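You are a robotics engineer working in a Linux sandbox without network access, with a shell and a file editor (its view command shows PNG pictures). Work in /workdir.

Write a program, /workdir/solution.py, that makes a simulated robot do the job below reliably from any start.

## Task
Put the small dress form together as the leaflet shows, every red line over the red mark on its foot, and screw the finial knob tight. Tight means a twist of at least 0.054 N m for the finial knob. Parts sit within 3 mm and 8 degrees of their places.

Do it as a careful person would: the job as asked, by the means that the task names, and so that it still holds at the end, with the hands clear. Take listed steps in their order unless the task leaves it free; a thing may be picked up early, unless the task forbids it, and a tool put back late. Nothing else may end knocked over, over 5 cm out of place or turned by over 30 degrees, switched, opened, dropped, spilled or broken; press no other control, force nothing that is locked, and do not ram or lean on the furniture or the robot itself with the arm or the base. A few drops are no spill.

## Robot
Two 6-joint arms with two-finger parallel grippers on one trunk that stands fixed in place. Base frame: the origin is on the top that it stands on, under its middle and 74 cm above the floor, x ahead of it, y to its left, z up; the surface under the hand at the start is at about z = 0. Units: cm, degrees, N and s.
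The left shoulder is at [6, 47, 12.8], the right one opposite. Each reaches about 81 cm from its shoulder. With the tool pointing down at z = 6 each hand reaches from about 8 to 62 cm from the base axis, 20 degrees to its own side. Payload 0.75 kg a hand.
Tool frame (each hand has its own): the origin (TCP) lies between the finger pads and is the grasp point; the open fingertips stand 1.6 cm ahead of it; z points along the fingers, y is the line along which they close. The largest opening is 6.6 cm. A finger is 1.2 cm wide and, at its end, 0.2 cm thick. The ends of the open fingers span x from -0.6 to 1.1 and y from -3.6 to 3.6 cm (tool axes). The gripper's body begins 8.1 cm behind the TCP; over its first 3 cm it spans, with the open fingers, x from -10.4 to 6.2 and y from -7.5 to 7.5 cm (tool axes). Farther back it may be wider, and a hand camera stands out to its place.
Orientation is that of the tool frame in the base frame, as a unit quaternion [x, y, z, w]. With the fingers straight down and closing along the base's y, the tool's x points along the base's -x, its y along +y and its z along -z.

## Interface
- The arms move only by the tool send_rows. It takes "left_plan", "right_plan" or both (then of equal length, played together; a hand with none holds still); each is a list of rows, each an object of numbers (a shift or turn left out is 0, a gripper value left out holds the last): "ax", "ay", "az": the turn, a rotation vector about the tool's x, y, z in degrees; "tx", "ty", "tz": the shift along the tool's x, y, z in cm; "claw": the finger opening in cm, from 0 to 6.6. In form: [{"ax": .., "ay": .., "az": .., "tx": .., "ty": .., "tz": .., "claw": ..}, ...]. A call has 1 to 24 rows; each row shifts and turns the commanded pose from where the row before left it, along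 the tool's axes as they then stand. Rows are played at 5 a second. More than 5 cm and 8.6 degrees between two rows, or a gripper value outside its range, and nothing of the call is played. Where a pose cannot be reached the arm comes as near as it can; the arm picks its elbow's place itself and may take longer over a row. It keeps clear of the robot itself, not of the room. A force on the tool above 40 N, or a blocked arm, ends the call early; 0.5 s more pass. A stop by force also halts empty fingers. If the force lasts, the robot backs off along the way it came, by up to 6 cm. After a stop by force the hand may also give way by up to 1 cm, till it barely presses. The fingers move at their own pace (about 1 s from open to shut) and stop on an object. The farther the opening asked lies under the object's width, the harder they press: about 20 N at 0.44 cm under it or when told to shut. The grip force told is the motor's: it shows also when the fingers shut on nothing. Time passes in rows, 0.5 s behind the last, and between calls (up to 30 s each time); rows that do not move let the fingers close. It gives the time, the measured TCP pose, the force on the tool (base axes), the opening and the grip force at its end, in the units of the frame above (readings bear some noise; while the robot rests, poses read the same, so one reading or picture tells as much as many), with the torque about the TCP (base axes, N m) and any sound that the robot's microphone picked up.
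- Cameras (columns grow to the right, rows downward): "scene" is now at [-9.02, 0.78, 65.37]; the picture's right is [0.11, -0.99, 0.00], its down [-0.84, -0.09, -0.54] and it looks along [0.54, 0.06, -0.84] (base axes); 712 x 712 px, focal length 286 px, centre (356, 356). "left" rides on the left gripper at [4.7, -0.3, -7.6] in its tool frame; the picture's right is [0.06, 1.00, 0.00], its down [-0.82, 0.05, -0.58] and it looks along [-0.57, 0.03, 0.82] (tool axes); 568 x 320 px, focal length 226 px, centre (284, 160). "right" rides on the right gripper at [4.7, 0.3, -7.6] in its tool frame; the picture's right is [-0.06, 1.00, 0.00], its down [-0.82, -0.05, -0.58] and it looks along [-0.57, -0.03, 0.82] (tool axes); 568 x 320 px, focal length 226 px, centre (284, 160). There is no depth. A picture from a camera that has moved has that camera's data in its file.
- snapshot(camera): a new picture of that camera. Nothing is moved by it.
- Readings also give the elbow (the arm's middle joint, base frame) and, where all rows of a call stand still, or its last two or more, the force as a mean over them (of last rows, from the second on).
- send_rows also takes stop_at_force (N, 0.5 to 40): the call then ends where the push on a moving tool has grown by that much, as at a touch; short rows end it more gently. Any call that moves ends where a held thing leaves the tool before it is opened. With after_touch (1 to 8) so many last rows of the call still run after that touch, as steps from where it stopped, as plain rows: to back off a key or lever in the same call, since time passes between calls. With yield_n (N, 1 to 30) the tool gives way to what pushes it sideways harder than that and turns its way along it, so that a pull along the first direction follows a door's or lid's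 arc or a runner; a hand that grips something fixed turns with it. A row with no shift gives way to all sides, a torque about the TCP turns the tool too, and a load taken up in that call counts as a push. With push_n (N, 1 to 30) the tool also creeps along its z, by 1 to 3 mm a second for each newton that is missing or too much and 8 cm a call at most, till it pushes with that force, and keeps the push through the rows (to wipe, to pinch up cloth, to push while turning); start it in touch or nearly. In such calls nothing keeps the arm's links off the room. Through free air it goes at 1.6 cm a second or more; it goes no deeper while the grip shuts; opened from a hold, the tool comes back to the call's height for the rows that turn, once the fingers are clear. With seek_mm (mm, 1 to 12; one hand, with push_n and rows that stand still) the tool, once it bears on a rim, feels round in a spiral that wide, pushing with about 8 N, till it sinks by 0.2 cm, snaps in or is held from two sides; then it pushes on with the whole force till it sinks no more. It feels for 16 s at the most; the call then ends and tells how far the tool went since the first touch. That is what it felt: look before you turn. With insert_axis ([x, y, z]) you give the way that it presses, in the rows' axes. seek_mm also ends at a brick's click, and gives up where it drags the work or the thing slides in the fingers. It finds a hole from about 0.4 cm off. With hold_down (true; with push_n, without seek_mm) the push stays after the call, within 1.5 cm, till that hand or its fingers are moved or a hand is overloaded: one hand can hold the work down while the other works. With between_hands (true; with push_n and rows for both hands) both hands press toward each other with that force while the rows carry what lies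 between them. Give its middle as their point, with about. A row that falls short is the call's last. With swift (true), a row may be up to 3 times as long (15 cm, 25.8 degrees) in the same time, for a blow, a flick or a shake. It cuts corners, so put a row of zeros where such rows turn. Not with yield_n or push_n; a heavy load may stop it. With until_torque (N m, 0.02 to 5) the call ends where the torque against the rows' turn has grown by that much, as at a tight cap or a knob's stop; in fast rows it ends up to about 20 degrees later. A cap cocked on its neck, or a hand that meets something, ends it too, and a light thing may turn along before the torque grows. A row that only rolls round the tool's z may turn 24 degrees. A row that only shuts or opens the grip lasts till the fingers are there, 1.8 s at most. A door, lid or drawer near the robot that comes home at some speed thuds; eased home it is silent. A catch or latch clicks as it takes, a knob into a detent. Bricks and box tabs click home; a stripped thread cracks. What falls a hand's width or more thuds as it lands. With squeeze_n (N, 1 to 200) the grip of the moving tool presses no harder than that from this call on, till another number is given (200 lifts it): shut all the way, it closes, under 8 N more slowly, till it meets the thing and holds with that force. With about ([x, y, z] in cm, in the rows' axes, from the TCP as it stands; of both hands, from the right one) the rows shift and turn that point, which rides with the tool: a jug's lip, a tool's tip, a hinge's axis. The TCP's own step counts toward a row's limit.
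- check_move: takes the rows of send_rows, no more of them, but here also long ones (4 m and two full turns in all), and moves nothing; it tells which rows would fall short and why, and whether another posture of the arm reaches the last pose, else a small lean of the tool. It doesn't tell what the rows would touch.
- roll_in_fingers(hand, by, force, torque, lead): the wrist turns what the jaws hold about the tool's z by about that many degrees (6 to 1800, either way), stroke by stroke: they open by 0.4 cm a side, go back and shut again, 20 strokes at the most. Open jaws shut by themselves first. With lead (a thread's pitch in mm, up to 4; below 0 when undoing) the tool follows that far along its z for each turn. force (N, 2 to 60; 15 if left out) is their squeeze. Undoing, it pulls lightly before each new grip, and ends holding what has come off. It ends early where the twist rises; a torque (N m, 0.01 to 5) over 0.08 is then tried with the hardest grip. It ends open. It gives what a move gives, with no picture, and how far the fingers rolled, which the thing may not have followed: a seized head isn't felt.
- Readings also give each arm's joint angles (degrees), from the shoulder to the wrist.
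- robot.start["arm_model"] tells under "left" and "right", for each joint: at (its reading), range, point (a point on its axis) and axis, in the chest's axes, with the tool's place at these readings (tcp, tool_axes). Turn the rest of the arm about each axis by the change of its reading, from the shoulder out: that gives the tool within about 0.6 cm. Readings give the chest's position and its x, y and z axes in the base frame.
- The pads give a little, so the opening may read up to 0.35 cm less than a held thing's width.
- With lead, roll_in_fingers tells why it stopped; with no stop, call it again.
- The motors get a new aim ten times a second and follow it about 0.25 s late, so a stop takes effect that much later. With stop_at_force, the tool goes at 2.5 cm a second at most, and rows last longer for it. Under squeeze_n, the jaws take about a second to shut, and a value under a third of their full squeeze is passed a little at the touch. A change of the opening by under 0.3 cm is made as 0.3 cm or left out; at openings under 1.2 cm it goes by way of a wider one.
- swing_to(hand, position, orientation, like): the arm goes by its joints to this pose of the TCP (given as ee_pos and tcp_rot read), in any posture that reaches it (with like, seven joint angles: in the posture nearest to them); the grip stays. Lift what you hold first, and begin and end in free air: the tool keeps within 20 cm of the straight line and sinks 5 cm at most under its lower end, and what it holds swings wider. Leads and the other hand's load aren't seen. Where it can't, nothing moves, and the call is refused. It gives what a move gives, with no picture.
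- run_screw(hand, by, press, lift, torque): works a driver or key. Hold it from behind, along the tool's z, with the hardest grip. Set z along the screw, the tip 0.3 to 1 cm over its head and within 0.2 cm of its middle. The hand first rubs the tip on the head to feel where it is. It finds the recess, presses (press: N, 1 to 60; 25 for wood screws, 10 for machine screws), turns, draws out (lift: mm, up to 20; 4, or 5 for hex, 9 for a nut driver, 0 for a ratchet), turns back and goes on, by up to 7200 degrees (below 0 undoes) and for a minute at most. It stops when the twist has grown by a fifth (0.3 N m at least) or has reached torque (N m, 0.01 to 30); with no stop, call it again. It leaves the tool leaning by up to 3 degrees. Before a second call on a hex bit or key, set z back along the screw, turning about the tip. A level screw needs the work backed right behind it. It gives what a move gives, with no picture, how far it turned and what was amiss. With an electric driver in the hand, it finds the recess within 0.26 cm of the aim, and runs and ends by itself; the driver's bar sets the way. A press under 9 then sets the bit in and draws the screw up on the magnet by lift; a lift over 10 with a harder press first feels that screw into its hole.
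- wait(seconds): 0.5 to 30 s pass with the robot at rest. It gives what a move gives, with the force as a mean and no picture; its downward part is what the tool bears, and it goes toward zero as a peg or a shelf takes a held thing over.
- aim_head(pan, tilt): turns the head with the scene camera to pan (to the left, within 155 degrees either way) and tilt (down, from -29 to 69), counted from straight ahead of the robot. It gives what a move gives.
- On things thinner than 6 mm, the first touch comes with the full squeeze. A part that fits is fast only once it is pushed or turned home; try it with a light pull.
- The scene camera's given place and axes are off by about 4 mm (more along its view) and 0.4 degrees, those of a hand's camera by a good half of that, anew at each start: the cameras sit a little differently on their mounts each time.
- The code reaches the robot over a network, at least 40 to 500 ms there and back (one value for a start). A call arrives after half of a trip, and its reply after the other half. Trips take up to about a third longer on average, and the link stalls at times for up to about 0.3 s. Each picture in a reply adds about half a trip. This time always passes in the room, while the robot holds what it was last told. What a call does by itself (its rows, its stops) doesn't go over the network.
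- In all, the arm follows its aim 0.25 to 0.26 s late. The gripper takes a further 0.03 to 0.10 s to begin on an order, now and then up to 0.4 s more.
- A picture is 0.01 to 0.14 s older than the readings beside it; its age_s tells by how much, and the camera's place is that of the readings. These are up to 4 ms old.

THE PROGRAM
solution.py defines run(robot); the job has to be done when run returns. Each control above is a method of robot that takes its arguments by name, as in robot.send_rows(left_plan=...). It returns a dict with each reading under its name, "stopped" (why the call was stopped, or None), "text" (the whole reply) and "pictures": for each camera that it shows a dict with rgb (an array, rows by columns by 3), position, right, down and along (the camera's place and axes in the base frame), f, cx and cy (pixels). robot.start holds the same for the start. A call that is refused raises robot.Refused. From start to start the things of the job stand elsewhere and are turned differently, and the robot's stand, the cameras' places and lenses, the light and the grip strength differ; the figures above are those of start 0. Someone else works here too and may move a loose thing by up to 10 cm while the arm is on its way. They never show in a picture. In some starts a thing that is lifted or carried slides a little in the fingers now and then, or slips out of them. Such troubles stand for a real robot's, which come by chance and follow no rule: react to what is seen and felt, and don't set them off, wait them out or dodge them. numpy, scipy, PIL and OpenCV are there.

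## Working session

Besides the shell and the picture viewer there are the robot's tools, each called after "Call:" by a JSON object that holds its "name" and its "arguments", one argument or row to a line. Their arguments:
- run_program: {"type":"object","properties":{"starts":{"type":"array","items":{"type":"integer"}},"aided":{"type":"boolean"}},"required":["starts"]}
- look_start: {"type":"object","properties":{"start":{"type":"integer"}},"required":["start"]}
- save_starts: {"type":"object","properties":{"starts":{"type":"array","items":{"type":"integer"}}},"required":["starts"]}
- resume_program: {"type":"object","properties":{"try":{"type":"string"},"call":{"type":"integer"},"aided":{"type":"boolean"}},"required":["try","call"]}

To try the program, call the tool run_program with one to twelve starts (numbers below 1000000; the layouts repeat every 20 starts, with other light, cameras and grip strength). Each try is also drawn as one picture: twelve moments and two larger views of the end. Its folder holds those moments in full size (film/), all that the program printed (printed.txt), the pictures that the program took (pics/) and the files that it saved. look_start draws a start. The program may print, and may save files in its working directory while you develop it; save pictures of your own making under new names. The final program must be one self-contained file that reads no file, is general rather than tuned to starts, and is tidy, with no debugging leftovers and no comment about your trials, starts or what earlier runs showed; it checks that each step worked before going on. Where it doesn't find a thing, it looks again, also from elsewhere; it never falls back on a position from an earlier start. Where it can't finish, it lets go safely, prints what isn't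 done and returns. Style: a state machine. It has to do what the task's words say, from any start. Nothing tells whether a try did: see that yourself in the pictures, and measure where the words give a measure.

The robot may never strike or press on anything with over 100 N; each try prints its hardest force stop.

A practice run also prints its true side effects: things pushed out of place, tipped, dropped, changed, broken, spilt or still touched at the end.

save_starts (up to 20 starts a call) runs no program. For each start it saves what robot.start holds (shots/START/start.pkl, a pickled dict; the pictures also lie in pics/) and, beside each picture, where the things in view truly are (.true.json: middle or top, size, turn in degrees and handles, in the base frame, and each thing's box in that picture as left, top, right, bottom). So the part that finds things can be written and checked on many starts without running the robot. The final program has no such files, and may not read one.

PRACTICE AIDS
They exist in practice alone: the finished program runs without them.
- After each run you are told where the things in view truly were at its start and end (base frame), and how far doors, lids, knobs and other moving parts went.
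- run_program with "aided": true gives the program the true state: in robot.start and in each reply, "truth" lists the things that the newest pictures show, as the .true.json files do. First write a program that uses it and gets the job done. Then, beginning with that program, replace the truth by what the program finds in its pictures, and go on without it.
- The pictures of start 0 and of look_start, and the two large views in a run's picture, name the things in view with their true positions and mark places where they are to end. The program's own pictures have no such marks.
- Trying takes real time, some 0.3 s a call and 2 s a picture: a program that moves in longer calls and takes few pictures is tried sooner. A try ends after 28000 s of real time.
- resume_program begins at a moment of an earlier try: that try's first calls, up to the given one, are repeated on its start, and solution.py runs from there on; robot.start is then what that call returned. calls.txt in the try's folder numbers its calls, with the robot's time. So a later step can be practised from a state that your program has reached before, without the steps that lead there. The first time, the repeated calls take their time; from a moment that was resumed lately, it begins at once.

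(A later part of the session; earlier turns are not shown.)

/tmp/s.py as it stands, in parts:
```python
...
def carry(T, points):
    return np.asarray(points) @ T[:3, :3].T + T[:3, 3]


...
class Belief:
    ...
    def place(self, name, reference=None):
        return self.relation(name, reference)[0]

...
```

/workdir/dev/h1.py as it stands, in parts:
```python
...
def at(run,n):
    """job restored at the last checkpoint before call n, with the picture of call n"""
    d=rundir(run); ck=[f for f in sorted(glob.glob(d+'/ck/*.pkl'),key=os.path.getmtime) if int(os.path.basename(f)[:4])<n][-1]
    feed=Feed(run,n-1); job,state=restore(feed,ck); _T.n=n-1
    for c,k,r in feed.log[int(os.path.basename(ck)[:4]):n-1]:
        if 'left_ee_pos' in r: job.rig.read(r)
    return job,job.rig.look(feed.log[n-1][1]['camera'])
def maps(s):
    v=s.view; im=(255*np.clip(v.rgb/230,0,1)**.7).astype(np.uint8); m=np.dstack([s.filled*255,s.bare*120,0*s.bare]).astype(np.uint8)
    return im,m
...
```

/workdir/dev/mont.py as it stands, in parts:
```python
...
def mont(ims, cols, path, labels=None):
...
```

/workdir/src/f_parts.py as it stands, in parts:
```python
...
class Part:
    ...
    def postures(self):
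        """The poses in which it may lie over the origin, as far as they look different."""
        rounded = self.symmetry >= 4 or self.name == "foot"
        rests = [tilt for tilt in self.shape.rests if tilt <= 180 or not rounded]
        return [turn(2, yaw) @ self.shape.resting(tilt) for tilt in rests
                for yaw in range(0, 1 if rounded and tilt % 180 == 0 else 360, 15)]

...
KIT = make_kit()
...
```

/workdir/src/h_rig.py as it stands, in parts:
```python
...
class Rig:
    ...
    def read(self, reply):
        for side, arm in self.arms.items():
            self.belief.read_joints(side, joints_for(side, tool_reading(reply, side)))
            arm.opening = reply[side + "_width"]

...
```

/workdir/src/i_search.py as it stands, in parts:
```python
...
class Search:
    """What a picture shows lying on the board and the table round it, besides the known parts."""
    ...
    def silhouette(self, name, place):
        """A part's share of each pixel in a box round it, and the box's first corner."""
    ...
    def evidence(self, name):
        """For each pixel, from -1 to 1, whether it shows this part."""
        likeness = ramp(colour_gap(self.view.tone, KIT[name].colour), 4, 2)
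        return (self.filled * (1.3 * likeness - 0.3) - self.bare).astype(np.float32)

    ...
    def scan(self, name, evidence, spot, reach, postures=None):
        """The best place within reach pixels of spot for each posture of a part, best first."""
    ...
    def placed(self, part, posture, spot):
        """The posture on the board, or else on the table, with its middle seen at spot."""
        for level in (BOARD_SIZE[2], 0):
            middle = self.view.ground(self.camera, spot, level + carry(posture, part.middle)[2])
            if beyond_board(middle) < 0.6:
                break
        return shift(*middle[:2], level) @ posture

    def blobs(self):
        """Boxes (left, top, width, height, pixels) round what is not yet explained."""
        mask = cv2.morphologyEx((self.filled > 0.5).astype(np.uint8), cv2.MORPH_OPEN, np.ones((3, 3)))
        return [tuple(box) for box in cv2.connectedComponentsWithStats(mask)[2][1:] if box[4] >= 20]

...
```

```bash
cd /workdir && sed -n 1,420p src/m_job.py
```

```text
# ----------------------------------------------------------------------------
# The job
# ----------------------------------------------------------------------------

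ON_BOARD = spread((0.3, 0.3, 0.02), (0.2, 0.2, 4))
SEATED = spread((0.03, 0.03, 0.02), (0.2, 0.2, 2.5))
SLID = spread((0.15, 0.03, 0.15), (1.0, 4.0, 2.0))
PEG_PLAY = 3.9  # degrees by which a part can turn on its peg, either way
TWIST = 0.13  # N m beyond free running: 0.054 is asked, and the reading includes the wrist's friction
THREAD_LEAD = 0.1
STROKE = 160  # the wrist turns the knob from minus this angle to plus it
LIGHT_SQUEEZE = 8  # N; the fingers then slip round the knob before its thread is strained
FIRM_SQUEEZE = 18  # N; the foot then turns on the board before the fingers slip
MOST_SETBACKS = 8  # on the way to any one part's place
MOST_MOVES = 25  # likewise
MOST_SEARCHES = 8
MOST_STROKES = 12
HEAD_AIMS = ((0, 55), (12, 48), (-12, 62))
SWEEP_SPOTS = [(x, y, 1) for x in (-12, -32, 12, 32) for y in (16, -10)]  # in the board's frame


class State(Enum):
    WAKE, SURVEY, SWEEP, EXAMINE, CHECK_FORM, CHOOSE, REACH, GRASP, HAND_OVER, SLIDE, SET_DOWN, READ_SOCKET, \
        ALIGN, INSERT, RELEASE, SCREW, TIGHTEN, INSPECT, STRAIGHTEN, RECOVER, LEAVE, DONE = range(22)


class Job:
    """Each state is a method that gives the next state. Trouble in any of them leads to RECOVER."""

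    def __init__(self, robot):
        self.rig = Rig(robot)
        self.belief = self.rig.belief
        self.builder = self.site = self.move = None
        self.awake = self.straight = False
        self.setbacks = self.moves = self.searches = self.sweeps = self.tries = self.strokes = self.straightenings = 0
        self.free_twists = []

    def run(self):
        state = State.WAKE
        while state is not State.DONE:
            state = self.step(state)
        self.report()

    def step(self, state):
        try:
            return getattr(self, state.name.lower())()
        except Trouble as trouble:
            print(f"{state.name}: {trouble}")
            return State.RECOVER

    def report(self):
        undone = [name for name in ORDER if name not in self.rig.built]
        if undone:
            print("Not done: these parts are not fitted or not tight:", ", ".join(undone))
        elif not self.straight:
            print("Not done: the red lines were not seen to stand over the foot's mark.")
        else:
            print("Done: the form is put together and its knob is tight.")

    # Getting about

    def go(self, arm, goal, speed=3.5):
        """Goes over the loose parts, and down only once they are seen where they were."""
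        rig = self.rig
        if norm((tool_at(arm.side, goal) - tool_at(arm.side, arm.joints))[:2, 3]) > 5:
            over = rig.raised(arm, goal)
            for stop in (rig.raised(arm, arm.joints), over):
                if abs(stop - arm.joints).max() > 0.5:
                    arm.travel(stop, speed)
            if over is goal:
                return
            self.watch(arm)
        arm.travel(goal, speed)

    def watch(self, arm):
        rig, known = self.rig, set(self.rig.found)
        unseen = rig.check_places(rig.look("scene"), rig.loose) - set(rig.built)
        if any(norm((self.belief.place(name) - arm.tool)[:2, 3]) < 20 for name in unseen):
            rig.check_places(rig.look(arm.side), unseen)
        if known - rig.found:
            raise Trouble(f"the {min(known - rig.found)} is not where it was")

    def park(self, *arms):
        for arm in arms:
            if abs(arm.joints - PARKED[arm.side]).max() > 3:
                self.go(arm, PARKED[arm.side])
            if not arm.held and arm.opening < FULL_OPENING - 0.3:
                arm.claw(FULL_OPENING)

    def look_toward(self, target, cost=None):
        """A picture of target by the nearer free hand, which keeps over the loose parts."""
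        rig = self.rig
        slopes = (40, 50, 60) if target[2] < 9 else (30, 20, 40, 10)
        for arm in sorted(rig.arms.values(), key=lambda arm: norm(SHOULDERS[arm.side] - target)):
            parked = PARKED[rig.other(arm).side]
            viewpoint = None if arm.held else rig.viewpoint(arm, target, slopes, (23, 26, 29, 20), cost, parked,
                                                            rig.safe_height() - 0.5)
            if viewpoint is not None:
                self.park(rig.other(arm))
                self.go(arm, viewpoint)
                return rig.look(arm.side)
        return None

    def looks_round(self, name, count):
        """Pictures of a part from different sides; a section is seen on its broad side first."""
        place, used = self.belief.place(name), []

        def cost(azimuth):
            aside = abs(wrap(azimuth - bearing(place[:3, 1]), 180)) * (name in SECTIONS)
            return aside / 25 + sum(3 * (abs(wrap(azimuth - other)) < 55) for other in used)

        for _ in range(count):
            view = self.look_toward(carry(place, KIT[name].middle), cost)
            if view is None:
                return
            used.append(bearing(self.belief.place(view.camera)[:3, 2]))
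            yield view

    def beside_joint(self, name, *tools):
        """Where the other hand can watch a part go on the form, with the builder's tool at these poses."""
        rig, part = self.rig, KIT[name]
        joint = carry(seat_of(rig, name), UP * (part.sink + part.mouth))
        closing, past_finger = bearing(tools[0][:3, 1]), 40 * (part.pinches[0].sides == ROUND)
        viewpoint = rig.viewpoint(rig.other(self.builder), joint, (14, 24, 34, 4), (16, 19, 22, 26, 30),
                                  lambda azimuth: abs(abs(wrap(azimuth - closing, 180)) - past_finger) / 40,
                                  self.builder.joints_to(np.array(tools)))
        if viewpoint is None:
            raise Trouble("the other hand finds no view of the form")
        return viewpoint

    def stand_over_form(self):
        """Brings the builder's empty hand over the knob, and the other hand to watch it."""
        arm = self.builder
        top = carry(self.belief.place("knob"), UP * (KIT["knob"].shape.height + 2 + FINGERTIP[2]))
        if norm(arm.tool[:3, 3] - top) > 7:
            tool = shift(*top) @ pointing(bearing(top - SHOULDERS[arm.side]), 0)
            viewpoint = self.beside_joint("knob", tool @ shift(z=4))
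            self.park(self.rig.other(arm))
            self.go(arm, arm.joints_to(tool))
            self.go(self.rig.other(arm), viewpoint)

    # Handling

    def holding(self, target):
        """The tool's pose at which the held part is at target."""
        return target @ inverse(self.belief.values[self.move.name])

    def astray(self, name):
        """A part's step from its seat, in its carrier's frame."""
        part = KIT[name]
        return offset(self.belief.place(name, part.carrier), shift(z=part.seat))

    def seated(self, name):
        astray = self.astray(name)
        return abs(astray[:3]).max() < 0.15 and abs(astray[3:5]).max() < 2 and abs(astray[5]) < 3 * PEG_PLAY

    def jostled(self, degrees=1):
        """Allows for the form's having shifted within its play."""
        self.belief.loosen("foot", spread((0.03, 0.03, 0), (0, 0, 0.5)))
        for name in self.rig.built[1:]:
            self.belief.loosen(name, spread((0.015, 0.015, 0), (0, 0, degrees)))

    def follow(self, view):
        """Measures the moved part, which may have slid down in the fingers; tells whether it was seen."""
        rig, belief, arm, name = self.rig, self.belief, self.move.arm, self.move.name
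        fit = rig.match(view, name)
        share = fit.share(*SURFACE_KINDS) if fit else 1
        if arm.held and share < 0.65:
            expected, covariance = belief.expect(name, view.camera)
            down = -belief.place(view.camera)[2, :3]
            axes = axes_of(belief.place(arm.side, view.camera))
            for slide in (0.3, 0.7, 1.1):
                other = view.fit(KIT[name].shape, shift(*slide * down) @ expected, covariance + axes @ SLID @ axes.T)
                if other and other.share(*SURFACE_KINDS) > max(share, 0.35) + 0.1:
                    fit, share = other, other.share(*SURFACE_KINDS) - 0.1
                    belief.loosen(name, 9 * SLID)
        if fit is None or fit.share() < 0.4:
            return False
        rig.take_in(view, name, fit)
        return True

    def measure_joint(self, view):
        """Measures the moved part and the top of the form; tells whether both were seen."""
        seen = [self.rig.measure(view, name, 0.4) for name in self.rig.built[:-3:-1]]
        return self.follow(view) and any(seen)

    def look_at_joint(self, arm):
        return self.measure_joint(self.rig.look(arm.side))

    def fitted(self, name):
        if name != "knob":
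            self.belief.insist(name, KIT[name].carrier, shift(z=KIT[name].seat), SEATED)
        self.rig.built.append(name)
        self.setbacks = self.moves = 0

    def approach(self, move):
        """Brings the open fingers before a part and measures it."""
        rig, arm, name = self.rig, move.arm, move.name
        arm.claw(move.pinch.width + FINGER_ROOM)
        self.go(arm, arm.joints_to(self.belief.place(name) @ move.grip @ shift(z=-BACK_OFF)))
        view = rig.look(arm.side)
        for doubt, least in ((spread((0.1, 0.1, 0), (0, 0, 1)), 0.5), (PROPPED / 2, 0.58)):
            self.belief.loosen(name, doubt)
            if rig.measure(view, name, least):
                return
        rig.forget(name)
        raise Trouble(f"the {name} is not where it was")

    def shut_on(self, move):
        rig, belief, arm, name = self.rig, self.belief, move.arm, move.name
        near = belief.place(name) @ move.grip @ shift(z=-1.4)
        arm.straight(near)
        arm.settle(near, (0.15, 0.3, 1.5))
        if not rig.measure(rig.look(arm.side), name, 0.4):
            rig.forget(name)
            raise Trouble(f"the {name} is not between the fingers")
        tool = belief.place(name) @ move.grip
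        arm.straight(tool)
        arm.settle(tool, (0.1, 0.1, 1.0), tries=4)
        arm.claw(0)
        if abs(arm.opening - move.pinch.width) > 0.4:
            rig.forget(name)
            raise Trouble(f"the fingers did not shut on the {name}")
        belief.attach(name, arm.side)
        arm.held, self.tries = name, 0
        belief.loosen(name, spread((0.03, 0.15, 0.03), (1, 0.5, 2)))
        held = belief.values[name]
        centred = shift(y=-carry(held, UP * move.pinch.height)[1]) @ held
        belief.insist(name, arm.side, centred, spread((9, 0.04, 9), 90))

    def in_hand(self, slid=SLID):
        """Measures the carried part anew; tells whether it is seen between the fingers."""
        arm = self.move.arm
        self.belief.loosen(arm.held, slid)
        return self.follow(self.rig.look(arm.side))

    def let_go(self, parent, place, doubt):
        arm, name = self.move.arm, self.move.name
        arm.claw(self.move.pinch.width + FINGER_ROOM)
        arm.held = None
        self.belief.reset(name, place, doubt, parent)
        arm.straight(arm.tool @ shift(z=-BACK_OFF))

    # States: finding the things

    def wake(self):
        rig = self.rig
        for arm in rig.arms.values():
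            measured = rig.measure_fingers(arm.side)
            arm.drive(arm.paced(np.linspace(arm.joints, PARKED[arm.side], 30), 3.5))
            if not measured:
                rig.measure_fingers(arm.side)
        board_seen = False
        for pan, tilt in HEAD_AIMS:
            rig.call("aim_head", pan=pan, tilt=tilt)
            view = rig.look("scene")
            board_seen = rig.find_board(view)
            if board_seen and rig.find_leaflet(view):
                break
        if not board_seen:
            raise Trouble("the work board is not seen")
        for arm in rig.arms.values():
            for inward in (0, 12, 24):
                if arm.side not in rig.aligned:
                    if inward:
                        arm.travel(PARKED[arm.side] + (inward * np.sign(PARKED[arm.side][0]), 0, 0, 0, 10, 0))
                    rig.look(arm.side)
        if len(rig.aligned) < 2:
            raise Trouble("a hand's camera does not make out the board's grid")
        self.awake = True
        return State.SURVEY

    def survey(self):
        """Looks for the missing parts with the head, the arms out of the way."""
        rig = self.rig
        self.searches += 1
        if self.searches > MOST_SEARCHES:
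            print("SURVEY: not found:", ", ".join(rig.missing))
            return State.LEAVE
        self.park(*rig.arms.values())
        view = rig.look("scene")
        rig.check_places(view, rig.loose)
        if rig.missing and (self.searches % 3 == 0 or not rig.sight(view)):
            return State.SWEEP
        return State.CHOOSE

    def sweep(self):
        """Looks for the missing parts with the hands, over one piece of the table after another."""
        for _ in SWEEP_SPOTS:
            self.sweeps += 1
            view = self.look_toward(carry(self.belief.place("board"), SWEEP_SPOTS[self.sweeps % len(SWEEP_SPOTS)]))
            if view and self.rig.sight(view):
                return State.CHOOSE
        self.searches += 2
        return State.CHECK_FORM

    def examine(self):
        """Looks closely at a part that was seen from afar: which it is, how it lies, where its front is."""
        rig, belief = self.rig, self.belief
        name = max(rig.rough, key=lambda name: belief.place(name)[1, 3])
        best = 0.5
        for count, view in enumerate(self.looks_round(name, 3)):
            middle = carry(belief.place(name, "board"), KIT[name].middle)
            matches = Search(rig, view, rig.found - {name}).close_up({name, *rig.rough, *rig.missing}, middle)
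            if not matches:
                break
            match = matches[0]
            lead = match.rating - max((other.rating for other in matches if match.differs(other)), default=0)
            clearness = match.fit.share(*SURFACE_KINDS) + min(lead, 0.3) - 0.1
            if clearness > best:
                best = clearness
                if match.name != name:
                    if match.name in rig.rough:
                        rig.note(name, belief.values[match.name], spread(1, 9))
                    else:
                        rig.forget(name)
                name = match.name
                rig.note(name, match.start, match.doubt)
                rig.take_in(view, name, match.fit)
                if lead > (0.2 if name in SECTIONS else 0.1) and best > 0.65 and (count or not oddness(match.start)):
                    break
        if best == 0.5:
            rig.blanks.append(carry(belief.place(name, "board"), KIT[name].middle))
            rig.forget(name)
        rig.rough.discard(name)
        return State.CHOOSE

    def check_form(self):
        """After a mishap, finds out how much of the form stands. A lost part may have fallen on its peg."""
        rig, belief = self.rig, self.belief
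        self.park(*rig.arms.values())
        if "foot" not in rig.found or not rig.built:
            return State.SURVEY
        belief.loosen("foot", spread((0.2, 0.2, 0), (0, 0, 2)))
        self.jostled(2)
        for name in set(ORDER[len(rig.built):][:1]) & set(rig.missing) - set(rig.stacked):
            part = KIT[name]
            belief.reset(name, shift(z=part.seat + part.sink / 2), spread((0.1, 0.1, part.sink / 2), 3), part.carrier)
        for name in reversed(rig.stacked):
            seen = [rig.measure(view, name, 0.4 if name in rig.found else 0.55) for view in self.looks_round(name, 2)]
            if any(seen):
                rig.found.update(rig.stacked[:rig.stacked.index(name) + 1])
                break
            if seen:
                rig.forget(name)
                del rig.built[ORDER.index(name):]
        return State.SURVEY

    # States: moving the parts

    def choose(self):
        rig = self.rig
        held = self.move and self.move.arm.held
        due = ORDER[len(rig.built):][:1]
        if rig.rough and not held:
            return State.EXAMINE
        if rig.missing:
            return State.SURVEY
        self.searches = 0
        if held:
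            self.tries += 1
            self.park(rig.other(self.move.arm))
            if self.move.fits and held in due and self.tries < 6:
                return State.READ_SOCKET if held == "neck" else State.ALIGN
            if self.move.pinch.way == FROM_BELOW and self.tries < 3:
                return State.HAND_OVER
            self.move = plan_set_down(rig, self.move, self.site)
            return State.SET_DOWN
        if not due:
            return State.INSPECT
        if due == ["knob"] and "knob" in rig.stacked:
            self.stand_over_form()
            return State.SCREW
        if due[0] in rig.stacked and self.seated(due[0]):
            self.fitted(due[0])
            return State.CHOOSE
        if not rig.stacked:
            return self.choose_for_foot()
        self.move = plan_move(rig, due[0], self.builder, self.site)
        return State.REACH

    def choose_for_foot(self):
        """Clears the site and the way to it, and draws the foot there, before the column goes on."""
        rig = self.rig
        rig.built.clear()
        if self.site is None:
            self.builder, self.site = choose_site(rig)
        crowding = [name for name in ORDER[1:] if crowds(rig, name, self.site[None, :3, 3])[0]]
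        away = offset(self.belief.place("foot"), self.site)
        if crowding:
            self.move = plan_move(rig, crowding[0], self.builder, self.site, clear_only=True)
        elif norm(away[:3]) > 1.2 or norm(away[3:]) > 20:
            self.move = plan_slide(rig, self.builder, self.site)
        else:
            rig.built.append("foot")
            self.move = plan_move(rig, "column", self.builder, self.site)
        return State.REACH

    def reach(self):
        self.moves += 1
        if self.moves > MOST_MOVES:
            print(f"REACH: the {self.move.name} gets no nearer to its place")
            return State.LEAVE
        self.park(self.rig.other(self.move.arm))
        self.approach(self.move)
        return State.GRASP

    def grasp(self):
        move = self.move
        arm, name = move.arm, move.name
        self.shut_on(move)
        if name == "foot":
            return State.SLIDE
        arm.straight(shift(z=3) @ arm.tool)
        if move.fits:
            self.relabel(inverse(seat_of(self.rig, name)) @ move.target)
        if not self.in_hand(SLID / 4):
            raise Trouble(f"the {name} has not come up with the hand")
        if move.pinch.way == FROM_BELOW:
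            return State.HAND_OVER
```

```bash
cd /workdir && sed -n 420,780p src/m_job.py
```

```text
            return State.HAND_OVER
        if not move.fits:
            return State.SET_DOWN
        return State.READ_SOCKET if name == "neck" else State.ALIGN

    def hand_over(self):
        """Turns over a part that lay upside down: the other hand takes it by its top."""
        giver, room = self.move.arm, self.move.pinch.width + FINGER_ROOM
        meeting, taking = plan_hand_over(self.rig, self.move, self.site)
        self.go(giver, meeting, 2.5)
        self.in_hand()
        self.approach(taking)
        self.shut_on(taking)
        self.move, giver.held = taking, None
        giver.claw(room)
        giver.straight(giver.tool @ shift(z=-BACK_OFF - 1))
        self.park(giver)
        if not self.in_hand():
            raise Trouble(f"the {taking.name} has not gone over to the other hand")
        self.move = plan_set_down(self.rig, taking, self.site)
        return State.SET_DOWN

    def relabel(self, variant):
        """Turns the held part's frame so that it goes on its seat as it would have as that variant."""
        self.belief.values[self.move.name] = self.belief.values[self.move.name] @ turn(2, -yaw_of(variant))

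    def set_down(self):
        arm, target = self.move.arm, self.move.target
        self.go(arm, arm.joints_to(self.holding(shift(z=2) @ target)), 2.5)
        if not self.in_hand() and not self.in_hand(9 * SLID) and not self.tries:
            raise Trouble(f"the {arm.held} has slid in the fingers")
        near = self.holding(shift(z=0.6) @ target)
        arm.straight(near)
        arm.settle(near, (0.3, 0.12, 1.5))
        arm.straight(self.holding(shift(z=-0.05) @ target), learn=False)
        return self.leave_on_board()

    def slide(self):
        arm = self.move.arm
        goal = self.holding(shift(z=0.15) @ self.move.target)
        arm.straight(goal, 0.8, learn=False)
        arm.straight(shift(*-arm.miss(goal)[:2]) @ goal, 0.8, learn=False)
        arm.drive([arm.joints], learn=False)
        return self.leave_on_board()

    def leave_on_board(self):
        rig, arm, name, target = self.rig, self.move.arm, self.move.name, self.move.target
        board = self.belief.place("board")
        place = self.belief.place(name)
        place[2, 3] = target[2, 3]
        if tilt_of(target) < 45:
            place = levelled(place)
            place[2, 3] = board[2, 3] + BOARD_SIZE[2]
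        self.let_go("board", inverse(board) @ place, ON_BOARD)
        if 1 < tilt_of(target) < 45:
            rig.rough.add(name)
        elif not rig.measure(rig.look(arm.side), name):
            rig.forget(name)
            raise Trouble(f"the {name} has not stayed where it was put")
        return State.CHOOSE

    def read_socket(self):
        """Shows the neck's underside to the other hand's camera, for the turn of its socket."""
        rig, belief, arm = self.rig, self.belief, self.move.arm
        eye = rig.other(arm)
        for x, y, z, tilt in itertools.product((26, 34), (0, 8), (24, 30), (55, 45)):
            spot = np.array([x, y * np.sign(SHOULDERS[arm.side][1]), z])
            facing = bearing(SHOULDERS[eye.side] - spot)
            joints = arm.joints_to(shift(*spot) @ pointing(facing, tilt) @ shift(*-FINGERTIP))
            if joint_margin(joints) < 2 or rig.clearance(arm, joints) < TRAVEL_MARGIN:
                continue
            viewpoint = rig.viewpoint(eye, spot, (0, 8, 16), (15, 17), lambda azimuth:
                                      abs(wrap(azimuth - facing - 180)) / 20, joints)
            if viewpoint is not None:
                break
        else:
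            raise Trouble("the neck cannot be shown to the other hand")
        self.go(arm, joints, 2.5)
        self.go(eye, viewpoint)
        self.in_hand()
        view = rig.look(eye.side)
        held, shape = belief.values["neck"], KIT["neck"].shape
        expected, covariance = belief.expect("neck", view.camera)
        covariance += np.pad(36 * np.outer(expected[:3, 2], expected[:3, 2]), (3, 0))
        fits = [view.fit(shape, expected @ turn(2, angle), covariance) for angle in range(0, 90, 10)]
        fit = max(fits, key=lambda fit: fit.share(CREASE) if fit else 0)
        if fit is None or fit.share(CREASE) < 0.5:
            raise Trouble("the neck's socket cannot be made out")
        belief.values["neck"] = held @ turn(2, yaw_of(inverse(expected) @ fit.pose))
        belief.loosen("neck", spread(0, (0, 0, 10)))
        rig.take_in(view, "neck", fit)
        seat = seat_of(rig, "neck")
        sight = unit((seat[:3, 3] - SHOULDERS[eye.side]) * (1, 1, 0))

        def cost(variant):
            tool = self.holding(seat @ variant)
            return 4 / max(joint_margin(arm.joints_to(tool)), 0.1) - abs(tool[:3, 1] @ sight)

        self.relabel(min((turn(2, 90 * k) for k in range(4)), key=cost))
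        self.park(eye)
        return State.ALIGN

    def hover(self, gap):
        name = self.move.name
        return self.holding(seat_of(self.rig, name) @ shift(z=KIT[name].sink + gap))

    def backwards(self, view, name):
        """Whether a section's red line is on the other side than it was taken to be."""
        expected, covariance = self.belief.expect(name, view.camera)
        fits = [view.fit(KIT[name].shape, expected @ turn(2, angle), covariance + spread(0.1, 1)) for angle in (0, 180)]
        front, back = (fit.red_mark if fit else 0 for fit in fits)
        return back > front + 0.12

    def align(self):
        rig, belief, arm, name = self.rig, self.belief, self.move.arm, self.move.name
        part, eye = KIT[name], rig.other(arm)
        over = self.hover(HOVER + part.mouth)
        viewpoint = self.beside_joint(name, self.hover(0.5), over)
        self.go(arm, arm.joints_to(over), 2.5)
        self.go(eye, viewpoint)
        self.in_hand()
        view = rig.look(eye.side)
        if name in SECTIONS and self.backwards(view, name):
            self.relabel(turn(2, 180))
            self.move.fits = False
            raise Trouble(f"the {name} is held back to front")
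        if not self.measure_joint(view):
            raise Trouble(f"the {name} and the form are not seen as expected")
        arm.straight(self.hover(0.5))
        mouth = carry(belief.values[name], UP * part.mouth)
        for _ in range(6):
            arm.settle(self.hover(0.35), (0.07, 0.2, 0.9), mouth, tries=4)
            self.look_at_joint(arm)
            self.look_at_joint(eye)
            mouth = carry(belief.values[name], UP * part.mouth)
            miss = arm.miss(self.hover(0.35), mouth)
            if norm(miss[:2]) < 0.09 and abs(miss[2]) < 0.3 and norm(miss[3:]) < 1.3:
                break
        return State.INSERT

    def insert(self):
        arm, name = self.move.arm, self.move.name
        part, eye = KIT[name], self.rig.other(arm)
        mouth = carry(self.belief.values[name], UP * part.mouth)
        for depth in (0.35, 0.7, part.sink - 0.05):
            arm.straight(self.hover(-depth), 0.4, learn=False)
            if depth > 0.5 and arm.miss(self.hover(-depth), mouth)[2] > 0.3:
                break
        self.belief.loosen(name, SLID)
        self.jostled()
        self.look_at_joint(eye)
        if self.astray(name)[2] > part.sink - (0.2 if name == "knob" else 0.5):
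            arm.straight(self.hover(0.6), learn=False)
            self.tries += 1
            if self.tries > 2:
                raise Trouble(f"the {name} does not go on")
            return State.ALIGN
        return State.SCREW if name == "knob" else State.RELEASE

    def release(self):
        rig, arm, name = self.rig, self.move.arm, self.move.name
        part = KIT[name]
        self.let_go(part.carrier, shift(z=part.seat), SEATED + spread((0, 0, 0.3), 1))
        self.jostled()
        self.look_at_joint(arm)
        if not self.look_at_joint(rig.other(arm)) or not self.seated(name):
            raise Trouble(f"the {name} is not seated")
        self.fitted(name)
        return State.CHOOSE

    # States: the knob and the red lines

    def take_round(self, name, height, angle, squeeze, across=0):
        """Takes a part of the form from above, with the form's axis so far along x from the wrist's."""
        arm, eye = self.builder, self.rig.other(self.builder)
        arm.roll(angle, 23)
        self.look_at_joint(eye)
        self.look_at_joint(arm)
        tips = np.array([across, 0, FINGERTIP[2]])
        tool = shift(*carry(self.belief.place(name), UP * height)) @ pointing(bearing(arm.tool[:3, 1]) - 90, 0)
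        tool = tool @ shift(*-tips)
        if norm(arm.miss(tool, tips)[:3]) > 1:
            arm.straight(tool)
        arm.settle(tool, (0.1, 0.15, 1.2), tips, tries=4)
        arm.claw(0, squeeze)

    def take_knob(self, angle, squeeze, across):
        arm, pinch = self.builder, KIT["knob"].pinches[0]
        self.take_round("knob", pinch.height - pinch.depth + 0.05, angle, squeeze, across)
        if abs(arm.opening - pinch.width) > 0.25:
            raise Trouble("the fingers did not shut on the knob")

    def free_knob(self, degrees=0):
        """Opens the fingers. The foot may have turned along by about so many degrees."""
        self.builder.claw(KIT["knob"].pinches[0].width + FINGER_ROOM)
        self.belief.loosen("foot", spread(0, (0, 0, degrees)))
        self.belief.loosen("knob", spread((0.01, 0.01, 0.03), (0.3, 0.3, 0)))
        self.jostled(2)

    def extra_twist(self):
        """By how much the wrist's twist at rest is over that of the running knob."""
        arm = self.builder
        return np.mean([arm.roll(arm.command[5], 1) for _ in range(4)]) - np.mean(self.free_twists or [0.03])

    def screw(self):
        """One stroke of running the knob down its stud."""
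        arm, belief = self.builder, self.belief
        self.strokes += 1
        if self.strokes > MOST_STROKES:
            self.strokes -= 2
            raise Trouble("the knob does not get tight")
        if arm.held:
            self.strokes = 0
            belief.reset("knob", shift(z=belief.place("knob", "neck")[2, 3]), spread((0.03, 0.03, 0.08), 1), "neck")
            arm.held = None
            arm.roll(min(arm.joints[5] + 60, STROKE), 10)
        else:
            near = self.astray("knob")[2] < 0.16
            squeeze, step, pace, snug = (FIRM_SQUEEZE, 20, 8, 0.04) if near else (LIGHT_SQUEEZE, 107, 18, 0.1)
            self.take_knob(-STROKE, squeeze, 0.07)
            while arm.command[5] < STROKE - 1:
                twist = arm.roll(arm.command[5] + step, pace)
                belief.values["knob"] = shift(z=-THREAD_LEAD * step / 360) @ belief.values["knob"]
                if twist > np.mean(self.free_twists or [0.03]) + snug and self.extra_twist() > snug:
                    return State.TIGHTEN
                self.free_twists.append(twist)
        self.free_knob()
        return State.SCREW

    def tighten(self):
        arm = self.builder
        for squeeze in (FIRM_SQUEEZE, 24, 30):
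            self.free_knob(4)
            self.take_knob(min(arm.command[5], STROKE - 48), squeeze, FINGERTIP[0])
            for _ in range(12):
                twist = arm.roll(arm.command[5] + 4, 1)
                if twist > TWIST and self.extra_twist() > TWIST:
                    self.free_knob(4)
                    if self.astray("knob")[2] > 0.3:
                        raise Trouble("the knob sticks above its seat")
                    self.fitted("knob")
                    return State.INSPECT
        return State.SCREW

    def twisted(self, name):
        """By how many degrees a part of the form is turned from the foot's mark."""
        return wrap(yaw_of(self.belief.place(name, "foot")), 360 / KIT[name].symmetry)

    def find_mark(self, view):
        """Measures how far the foot has turned on the board; tells whether its red mark is seen."""
        rig = self.rig
        expected, covariance = self.belief.expect("foot", view.camera)
        for angle in (0, -9, 9, -18, 18, -27, 27):
            fit = view.fit(KIT["foot"].shape, expected @ turn(2, angle), covariance, rig.bodies(view, "foot"))
            if fit and fit.red_mark > 0.12:
                self.belief.loosen("foot", spread(0, (0, 0, angle / 3)))
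                rig.take_in(view, "foot", fit)
                return True
        return False

    def look_over(self, view):
        """Measures the form from the foot up; gives the parts that are seen."""
        return {name for name in self.rig.built if self.rig.measure(view, name, 0.4)}

    def inspect(self):
        rig, eye = self.rig, self.rig.other(self.builder)
        front = bearing(self.belief.place("foot")[:3, 1])
        viewpoint = rig.viewpoint(eye, carry(self.belief.place("waist"), UP), (24, 34, 14), (23, 26, 20),
                                  lambda azimuth: abs(wrap(azimuth - front)) / 40)
        if viewpoint is None:
            raise Trouble("the other hand finds no view of the form")
        self.go(eye, viewpoint)
        self.jostled(2)
        view = rig.look(eye.side)
        mark_seen = self.find_mark(view)
        if not self.look_over(view) >= set(SECTIONS):
            raise Trouble("the form is not seen as expected")
        worst = max(abs(self.twisted(name)) for name in ("hem cage", *SECTIONS))
        self.straight = mark_seen and worst < 7.5 and not any(self.backwards(view, name) for name in SECTIONS)
        if worst > PEG_PLAY + 1 and self.straightenings < 3:
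            return State.STRAIGHTEN
        return State.LEAVE

    def straighten(self):
        """Turns the shoulders to and fro, so that each section below is drawn over the foot's mark."""
        arm, eye, belief = self.builder, self.rig.other(self.builder), self.belief
        self.straightenings += 1
        self.straight = False
        self.stand_over_form()
        arm.claw(FULL_OPENING)
        across = bearing(arm.tool[:3, 1]) - bearing(belief.place("shoulder")[:3, 1])
        self.take_round("shoulder", 0.6, 15 + wrap(arm.joints[5] + across - 15, 180), 12)
        if abs(arm.opening - 4.8) > 0.4:
            raise Trouble("the fingers did not shut on the shoulders")
        for k, name in enumerate(SECTIONS[1:], 2):
            for _ in range(3):
                wanted = -self.twisted(name)
                if abs(wanted) < 1.5:
                    break
                steps = {upper: np.sign(wanted) * PEG_PLAY - self.astray(upper)[5] for upper in SECTIONS[k:]}
                steps[name] = wanted
                arm.roll(arm.command[5] - sum(steps.values()), 3)
                for upper, step in steps.items():
                    belief.values[upper] = belief.values[upper] @ turn(2, step)
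                self.jostled(3)
                self.look_over(self.rig.look(eye.side))
        arm.claw(FULL_OPENING)
        arm.straight(shift(z=5.5) @ arm.tool)
        return State.INSPECT

    # States: mishaps and the end

    def withdraw(self, arm):
        """Takes a hand back from where it works. It keeps only what it carries."""
        if arm.held and (arm.held == "foot" or arm.opening < self.move.pinch.width - 0.45):
            name, arm.held = arm.held, None
            self.rig.forget(name)
        if not arm.held and arm.opening < FULL_OPENING - 0.3:
            arm.claw(max(arm.opening, 2) + FINGER_ROOM)
        if self.rig.clearance(arm, arm.joints) < TRAVEL_MARGIN:
            tool = shift(z=3) @ arm.tool if arm.held else arm.tool @ shift(z=-BACK_OFF)
            if joint_margin(arm.joints_to(tool)) > -6:
                arm.straight(tool, learn=False)

    def recover(self):
        self.setbacks += 1
        if self.setbacks > MOST_SETBACKS:
            return State.LEAVE if self.setbacks <= MOST_SETBACKS + 3 else State.DONE
        if not self.awake:
            return State.WAKE
        self.rig.call("wait", seconds=1)
        for arm in sorted(self.rig.arms.values(), key=lambda arm: bool(arm.held)):
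            self.withdraw(arm)
            if arm.held and not self.in_hand(9 * SLID):
                self.move.fits = False
        return State.CHECK_FORM

    def leave(self):
        """Puts down what is still carried, and takes both hands clear."""
        self.setbacks = max(self.setbacks, MOST_SETBACKS)
        if self.awake:
            for arm in self.rig.arms.values():
                self.withdraw(arm)
                if arm.held:
                    self.tries += 1
                    self.move = plan_set_down(self.rig, self.move, self.site)
                    self.set_down()
            self.park(*self.rig.arms.values())
        return State.DONE


def run(robot):
    Job(robot).run()
```

```bash
cd /workdir && cat dev/h1.py dev/see.py dev/ov.py; ls runs/026_start301/pics | tail -60 | tr '\n' ' '; ls runs/026_start301/ck | tail -20| tr '\n' ' '
```

```text
# offline harness: restore a checkpoint and pair it with recorded pictures
exec(open('/workdir/dev/load.py').read())
import contextlib, io
exec(open('/workdir/dev/trace.py').read())
def rundir(run): return glob.glob('/workdir/runs/'+run)[0]
def recorded(run):
    d=rundir(run); log=pickle.load(open(d+'/log.pkl','rb'))
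    fs=[f for f in sorted(glob.glob(d+'/pics/*.png'),key=lambda f:int(os.path.basename(f).split('_')[0])) if not os.path.basename(f).startswith('000')]
    snaps=[i+1 for i,(c,k,r) in enumerate(log) if c=='snapshot']
    return log,dict(zip(snaps,fs))
class Feed:
    class Refused(Exception): pass
    def __init__(s,run,n): s.log,s.files=recorded(run); s.i=n; s.start=s.log[n-1][2]
    def __getattr__(s,name):
        def f(**kw):
            c,k,r=s.log[s.i]; s.i+=1; assert c==name,(s.i,c,name); r=dict(r)
            if c=='snapshot': r['pictures']={k['camera']:loadpic(s.files[s.i])}
            return r
        return f
def at(run,n):
    """job restored at the last checkpoint before call n, with the picture of call n"""
    d=rundir(run); ck=[f for f in sorted(glob.glob(d+'/ck/*.pkl'),key=os.path.getmtime) if int(os.path.basename(f)[:4])<n][-1]
    feed=Feed(run,n-1); job,state=restore(feed,ck); _T.n=n-1
    for c,k,r in feed.log[int(os.path.basename(ck)[:4]):n-1]:
        if 'left_ee_pos' in r: job.rig.read(r)
    return job,job.rig.look(feed.log[n-1][1]['camera'])
def maps(s):
    v=s.view; im=(255*np.clip(v.rgb/230,0,1)**.7).astype(np.uint8); m=np.dstack([s.filled*255,s.bare*120,0*s.bare]).astype(np.uint8)
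    return im,m
def ck(run,name):
    f=glob.glob(rundir(run)+f'/ck/{name}*.pkl')[0]; n=int(os.path.basename(f)[:4]); job,state=restore(Feed(run,n),f); job.rig.__dict__.setdefault('blanks',[]); return job
# usage: see.py RUN n1 n2 ... : raw pictures with the covered mask and believed parts
exec(open('/workdir/dev/h1.py').read())
os.chdir('/tmp'); run=sys.argv[1]; ims=[]
for n in map(int,sys.argv[2:]):
    job,v=at(run,n); im=(255*np.clip(v.rgb/230,0,1)**.7).astype(np.uint8); z=1 if v.camera[0]=='s' else 1.22
    im=cv2.resize(im,None,fx=z,fy=z,interpolation=cv2.INTER_CUBIC)
    cs=cv2.findContours(cv2.resize(v.covered,im.shape[1::-1],interpolation=cv2.INTER_NEAREST),cv2.RETR_LIST,cv2.CHAIN_APPROX_NONE)[0]; cv2.drawContours(im,cs,-1,(255,0,0),1)
    im=np.ascontiguousarray(im[::-1,::-1]) if v.camera[0]!='s' else im[170:560,10:703].copy()
    cv2.putText(im,f'{n} {v.camera}',(4,16),0,.55,(255,255,0),1,cv2.LINE_AA); ims.append(im)
mont(ims,2,'/workdir/pics/a.png')
import sys,glob,cv2,numpy as np
sys.path.insert(0,'/workdir/dev'); from mont import mont
run=glob.glob(f'/workdir/runs/{sys.argv[1]}*')[0]; lo=int(sys.argv[2]); hi=int(sys.argv[3]); cols=int(sys.argv[4]) if len(sys.argv)>4 else 4
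fs=[f for f in sorted(glob.glob(run+'/ov/*.jpg')) if lo<=int(f[-8:-4])<=hi]
sz=min(440,1400//cols)
mont([cv2.resize(cv2.imread(f)[:,:,::-1],(sz,sz),interpolation=cv2.INTER_AREA) for f in fs],cols,'/workdir/pics/ov.png'); print(len(fs))
380_left.json 380_left.png 382_left.json 382_left.png 386_right.json 386_right.png 388_right.json 388_right.png 390_right.json 390_right.png 393_right.json 393_right.png 397_left.json 397_left.png 400_scene.json 400_scene.png 402_left.json 402_left.png 404_left.json 404_left.png 406_left.json 406_left.png 408_left.json 408_left.png 412_right.json 412_right.png 414_right.json 414_right.png 416_right.json 416_right.png 419_right.json 419_right.png 422_left.json 422_left.png 424_scene.json 424_scene.png 426_left.json 426_left.png 428_left.json 428_left.png 430_left.json 430_left.png 432_left.json 432_left.png 436_right.json 436_right.png 438_right.json 438_right.png 440_right.json 440_right.png 442_right.json 442_right.png 446_right.json 446_right.png 449_right.json 449_right.png 451_right.json 451_right.png 453_right.json 453_right.png 0306_SURVEY.pkl 0308_SWEEP.pkl 0326_CHOOSE.pkl 0326_EXAMINE.pkl 0329_CHOOSE.pkl 0329_SURVEY.pkl 0331_SWEEP.pkl 0349_CHOOSE.pkl 0349_EXAMINE.pkl 0353_CHOOSE.pkl 0353_SURVEY.pkl 0356_SWEEP.pkl 0374_CHOOSE.pkl 0374_EXAMINE.pkl 0377_CHOOSE.pkl 0377_SURVEY.pkl 0379_SWEEP.pkl 0397_CHECK_FORM.pkl 0407_LEAVE.pkl 0407_SURVEY.pkl 
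```

```bash
cd /workdir && python - <<'E'
import pickle
log=pickle.load(open('runs/026_start301/log.pkl','rb'))
print([(i+1,k.get('camera')) for i,(c,k,r) in enumerate(log) if c=='snapshot' and 236<i<290])
E
```

```text
[(239, 'right'), (241, 'scene'), (243, 'left'), (245, 'left'), (247, 'left'), (251, 'right'), (253, 'right'), (255, 'right'), (257, 'right'), (260, 'left'), (262, 'scene'), (264, 'left'), (266, 'left'), (268, 'left'), (270, 'left'), (274, 'right'), (276, 'right'), (278, 'right'), (280, 'right'), (283, 'left'), (285, 'scene'), (287, 'left'), (289, 'left')]
```

```bash
cd /workdir && python dev/see.py 026_start301 241 255 257 260 2>&1 | tail -3
```

```text
(no output)
```

View /workdir/pics/a.png

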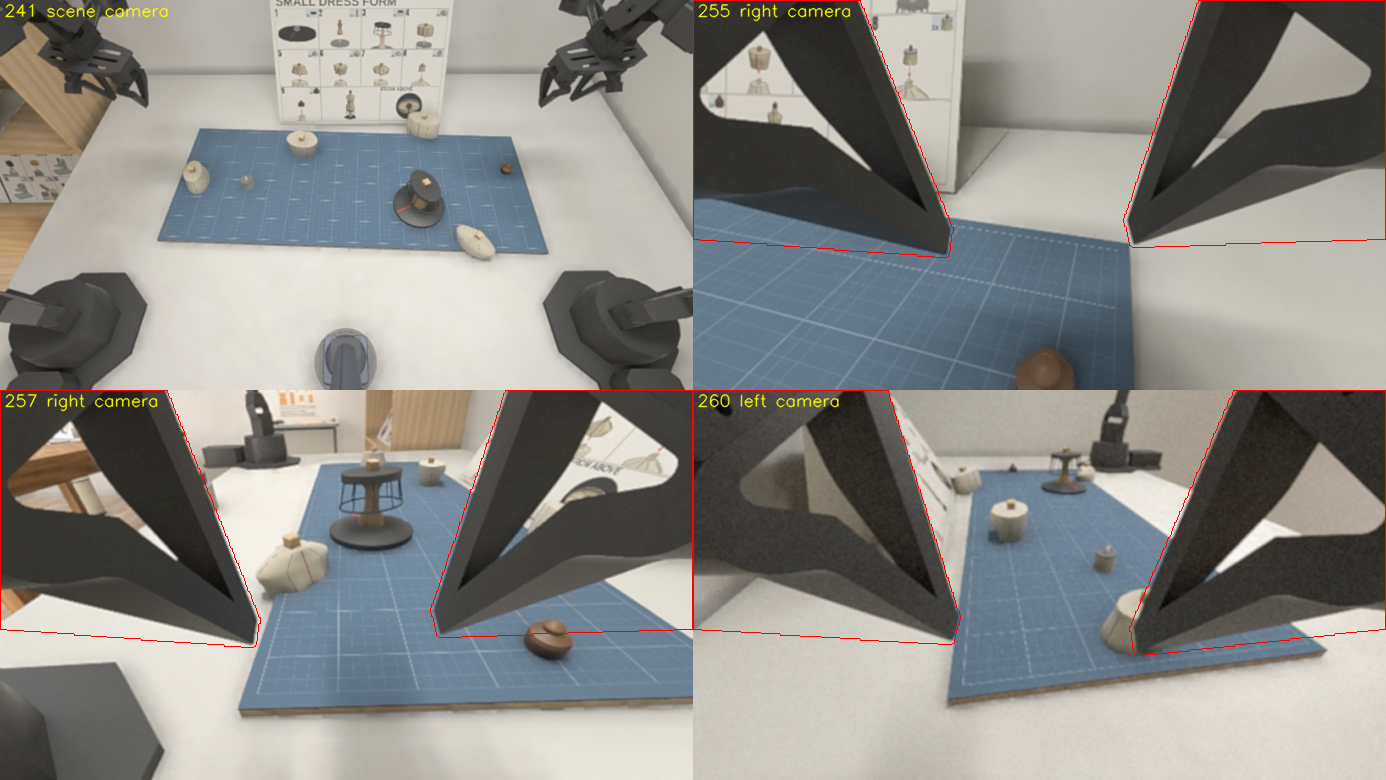

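```bash
cd /workdir && cat > dev/t301.py <<'E'
exec(open('/workdir/dev/h1.py').read())
os.chdir('/tmp'); ims=[]
for n in (241,251,253,257):
    job,v=at('026_start301',n); rig=job.rig
    rig.found.discard('hip'); rig.rough.discard('hip')
    s=Search(rig,v,rig.found); im,m=maps(s)
    print(n,s.blobs())
    for b in s.blobs():
        left, top, width, height, _ = b
        spot = np.array([left + width // 2, top + height // 2], float)
        area = s.silhouette('hip', s.placed(KIT['hip'], KIT['hip'].postures[0], spot))[0].sum()
        ev=s.evidence('hip')
        best=s.scan('hip', ev, spot, np.array([width, height]) // 2 + 2)[0]
        print('  ',b,round(area),np.maximum(ev[top:top + height, left:left + width], 0).sum().round(),round(best.score),round(best.area),carry(rig.belief.place('board')@best.place,KIT['hip'].middle).round(1))
    if n==241: im,m=[cv2.resize(x[230:390,290:574],(568,320),interpolation=cv2.INTER_NEAREST) for x in (im,m)]
    else: im,m=im[::-1,::-1],m[::-1,::-1]
    ims+=[np.ascontiguousarray(im),np.ascontiguousarray(m)]
mont(ims,2,'/workdir/pics/a.png')
E
python dev/t301.py
```

```text
241 [(np.int32(417), np.int32(298), np.int32(32), np.int32(5), np.int32(157)), (np.int32(427), np.int32(305), np.int32(19), np.int32(5), np.int32(76))]
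   (np.int32(417), np.int32(298), np.int32(32), np.int32(5), np.int32(157)) 767 153.0 184 794 [ 52.6 -18.8   3.5]
   (np.int32(427), np.int32(305), np.int32(19), np.int32(5), np.int32(76)) 790 55.0 70 702 [ 50.7 -18.9   3.4]
251 [(np.int32(213), np.int32(77), np.int32(62), np.int32(43), np.int32(931)), (np.int32(203), np.int32(84), np.int32(73), np.int32(51), np.int32(1091))]
   (np.int32(213), np.int32(77), np.int32(62), np.int32(43), np.int32(931)) 9507 1440.0 1274 9129 [ 54.8 -21.9   2.6]
   (np.int32(203), np.int32(84), np.int32(73), np.int32(51), np.int32(1091)) 8482 1741.0 1606 7484 [ 55.6 -21.5   2.6]
253 []
257 [(np.int32(433), np.int32(0), np.int32(21), np.int32(41), np.int32(367)), (np.int32(524), np.int32(0), np.int32(44), np.int32(94), np.int32(3005)), (np.int32(446), np.int32(47), np.int32(5), np.int32(7), np.int32(23)), (np.int32(467), np.int32(85), np.int32(18), np.int32(12), np.int32(89)), (np.int32(346), np.int32(131), np.int32(14), np.int32(21), np.int32(176)), (np.int32(274), np.int32(259), np.int32(30), np.int32(6), np.int32(142)), (np.int32(221), np.int32(260), np.int32(29), np.int32(7), np.int32(144))]
   (np.int32(433), np.int32(0), np.int32(21), np.int32(41), np.int32(367)) 20367 141.0 -4366 17570 [ 17.6 -45.2   2.9]
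   (np.int32(524), np.int32(0), np.int32(44), np.int32(94), np.int32(3005)) 18827 618.0 -198 17052 [  4.3 -37.5   2.5]
   (np.int32(446), np.int32(47), np.int32(5), np.int32(7), np.int32(23)) 15301 15.0 -8322 12168 [ 16.1 -42.5   2.6]
   (np.int32(467), np.int32(85), np.int32(18), np.int32(12), np.int32(89)) 10350 50.0 -3286 9274 [ 10.7 -37.6   2.5]
   (np.int32(346), np.int32(131), np.int32(14), np.int32(21), np.int32(176)) 4953 79.0 -500 4710 [ 19.1 -32.    2.5]
   (np.int32(274), np.int32(259), np.int32(30), np.int32(6), np.int32(142)) 286 126.0 90 448 [29.9 35.   3.4]
   (np.int32(221), np.int32(260), np.int32(29), np.int32(7), np.int32(144)) 304 133.0 105 464 [47.2 33.6  3.4]
```

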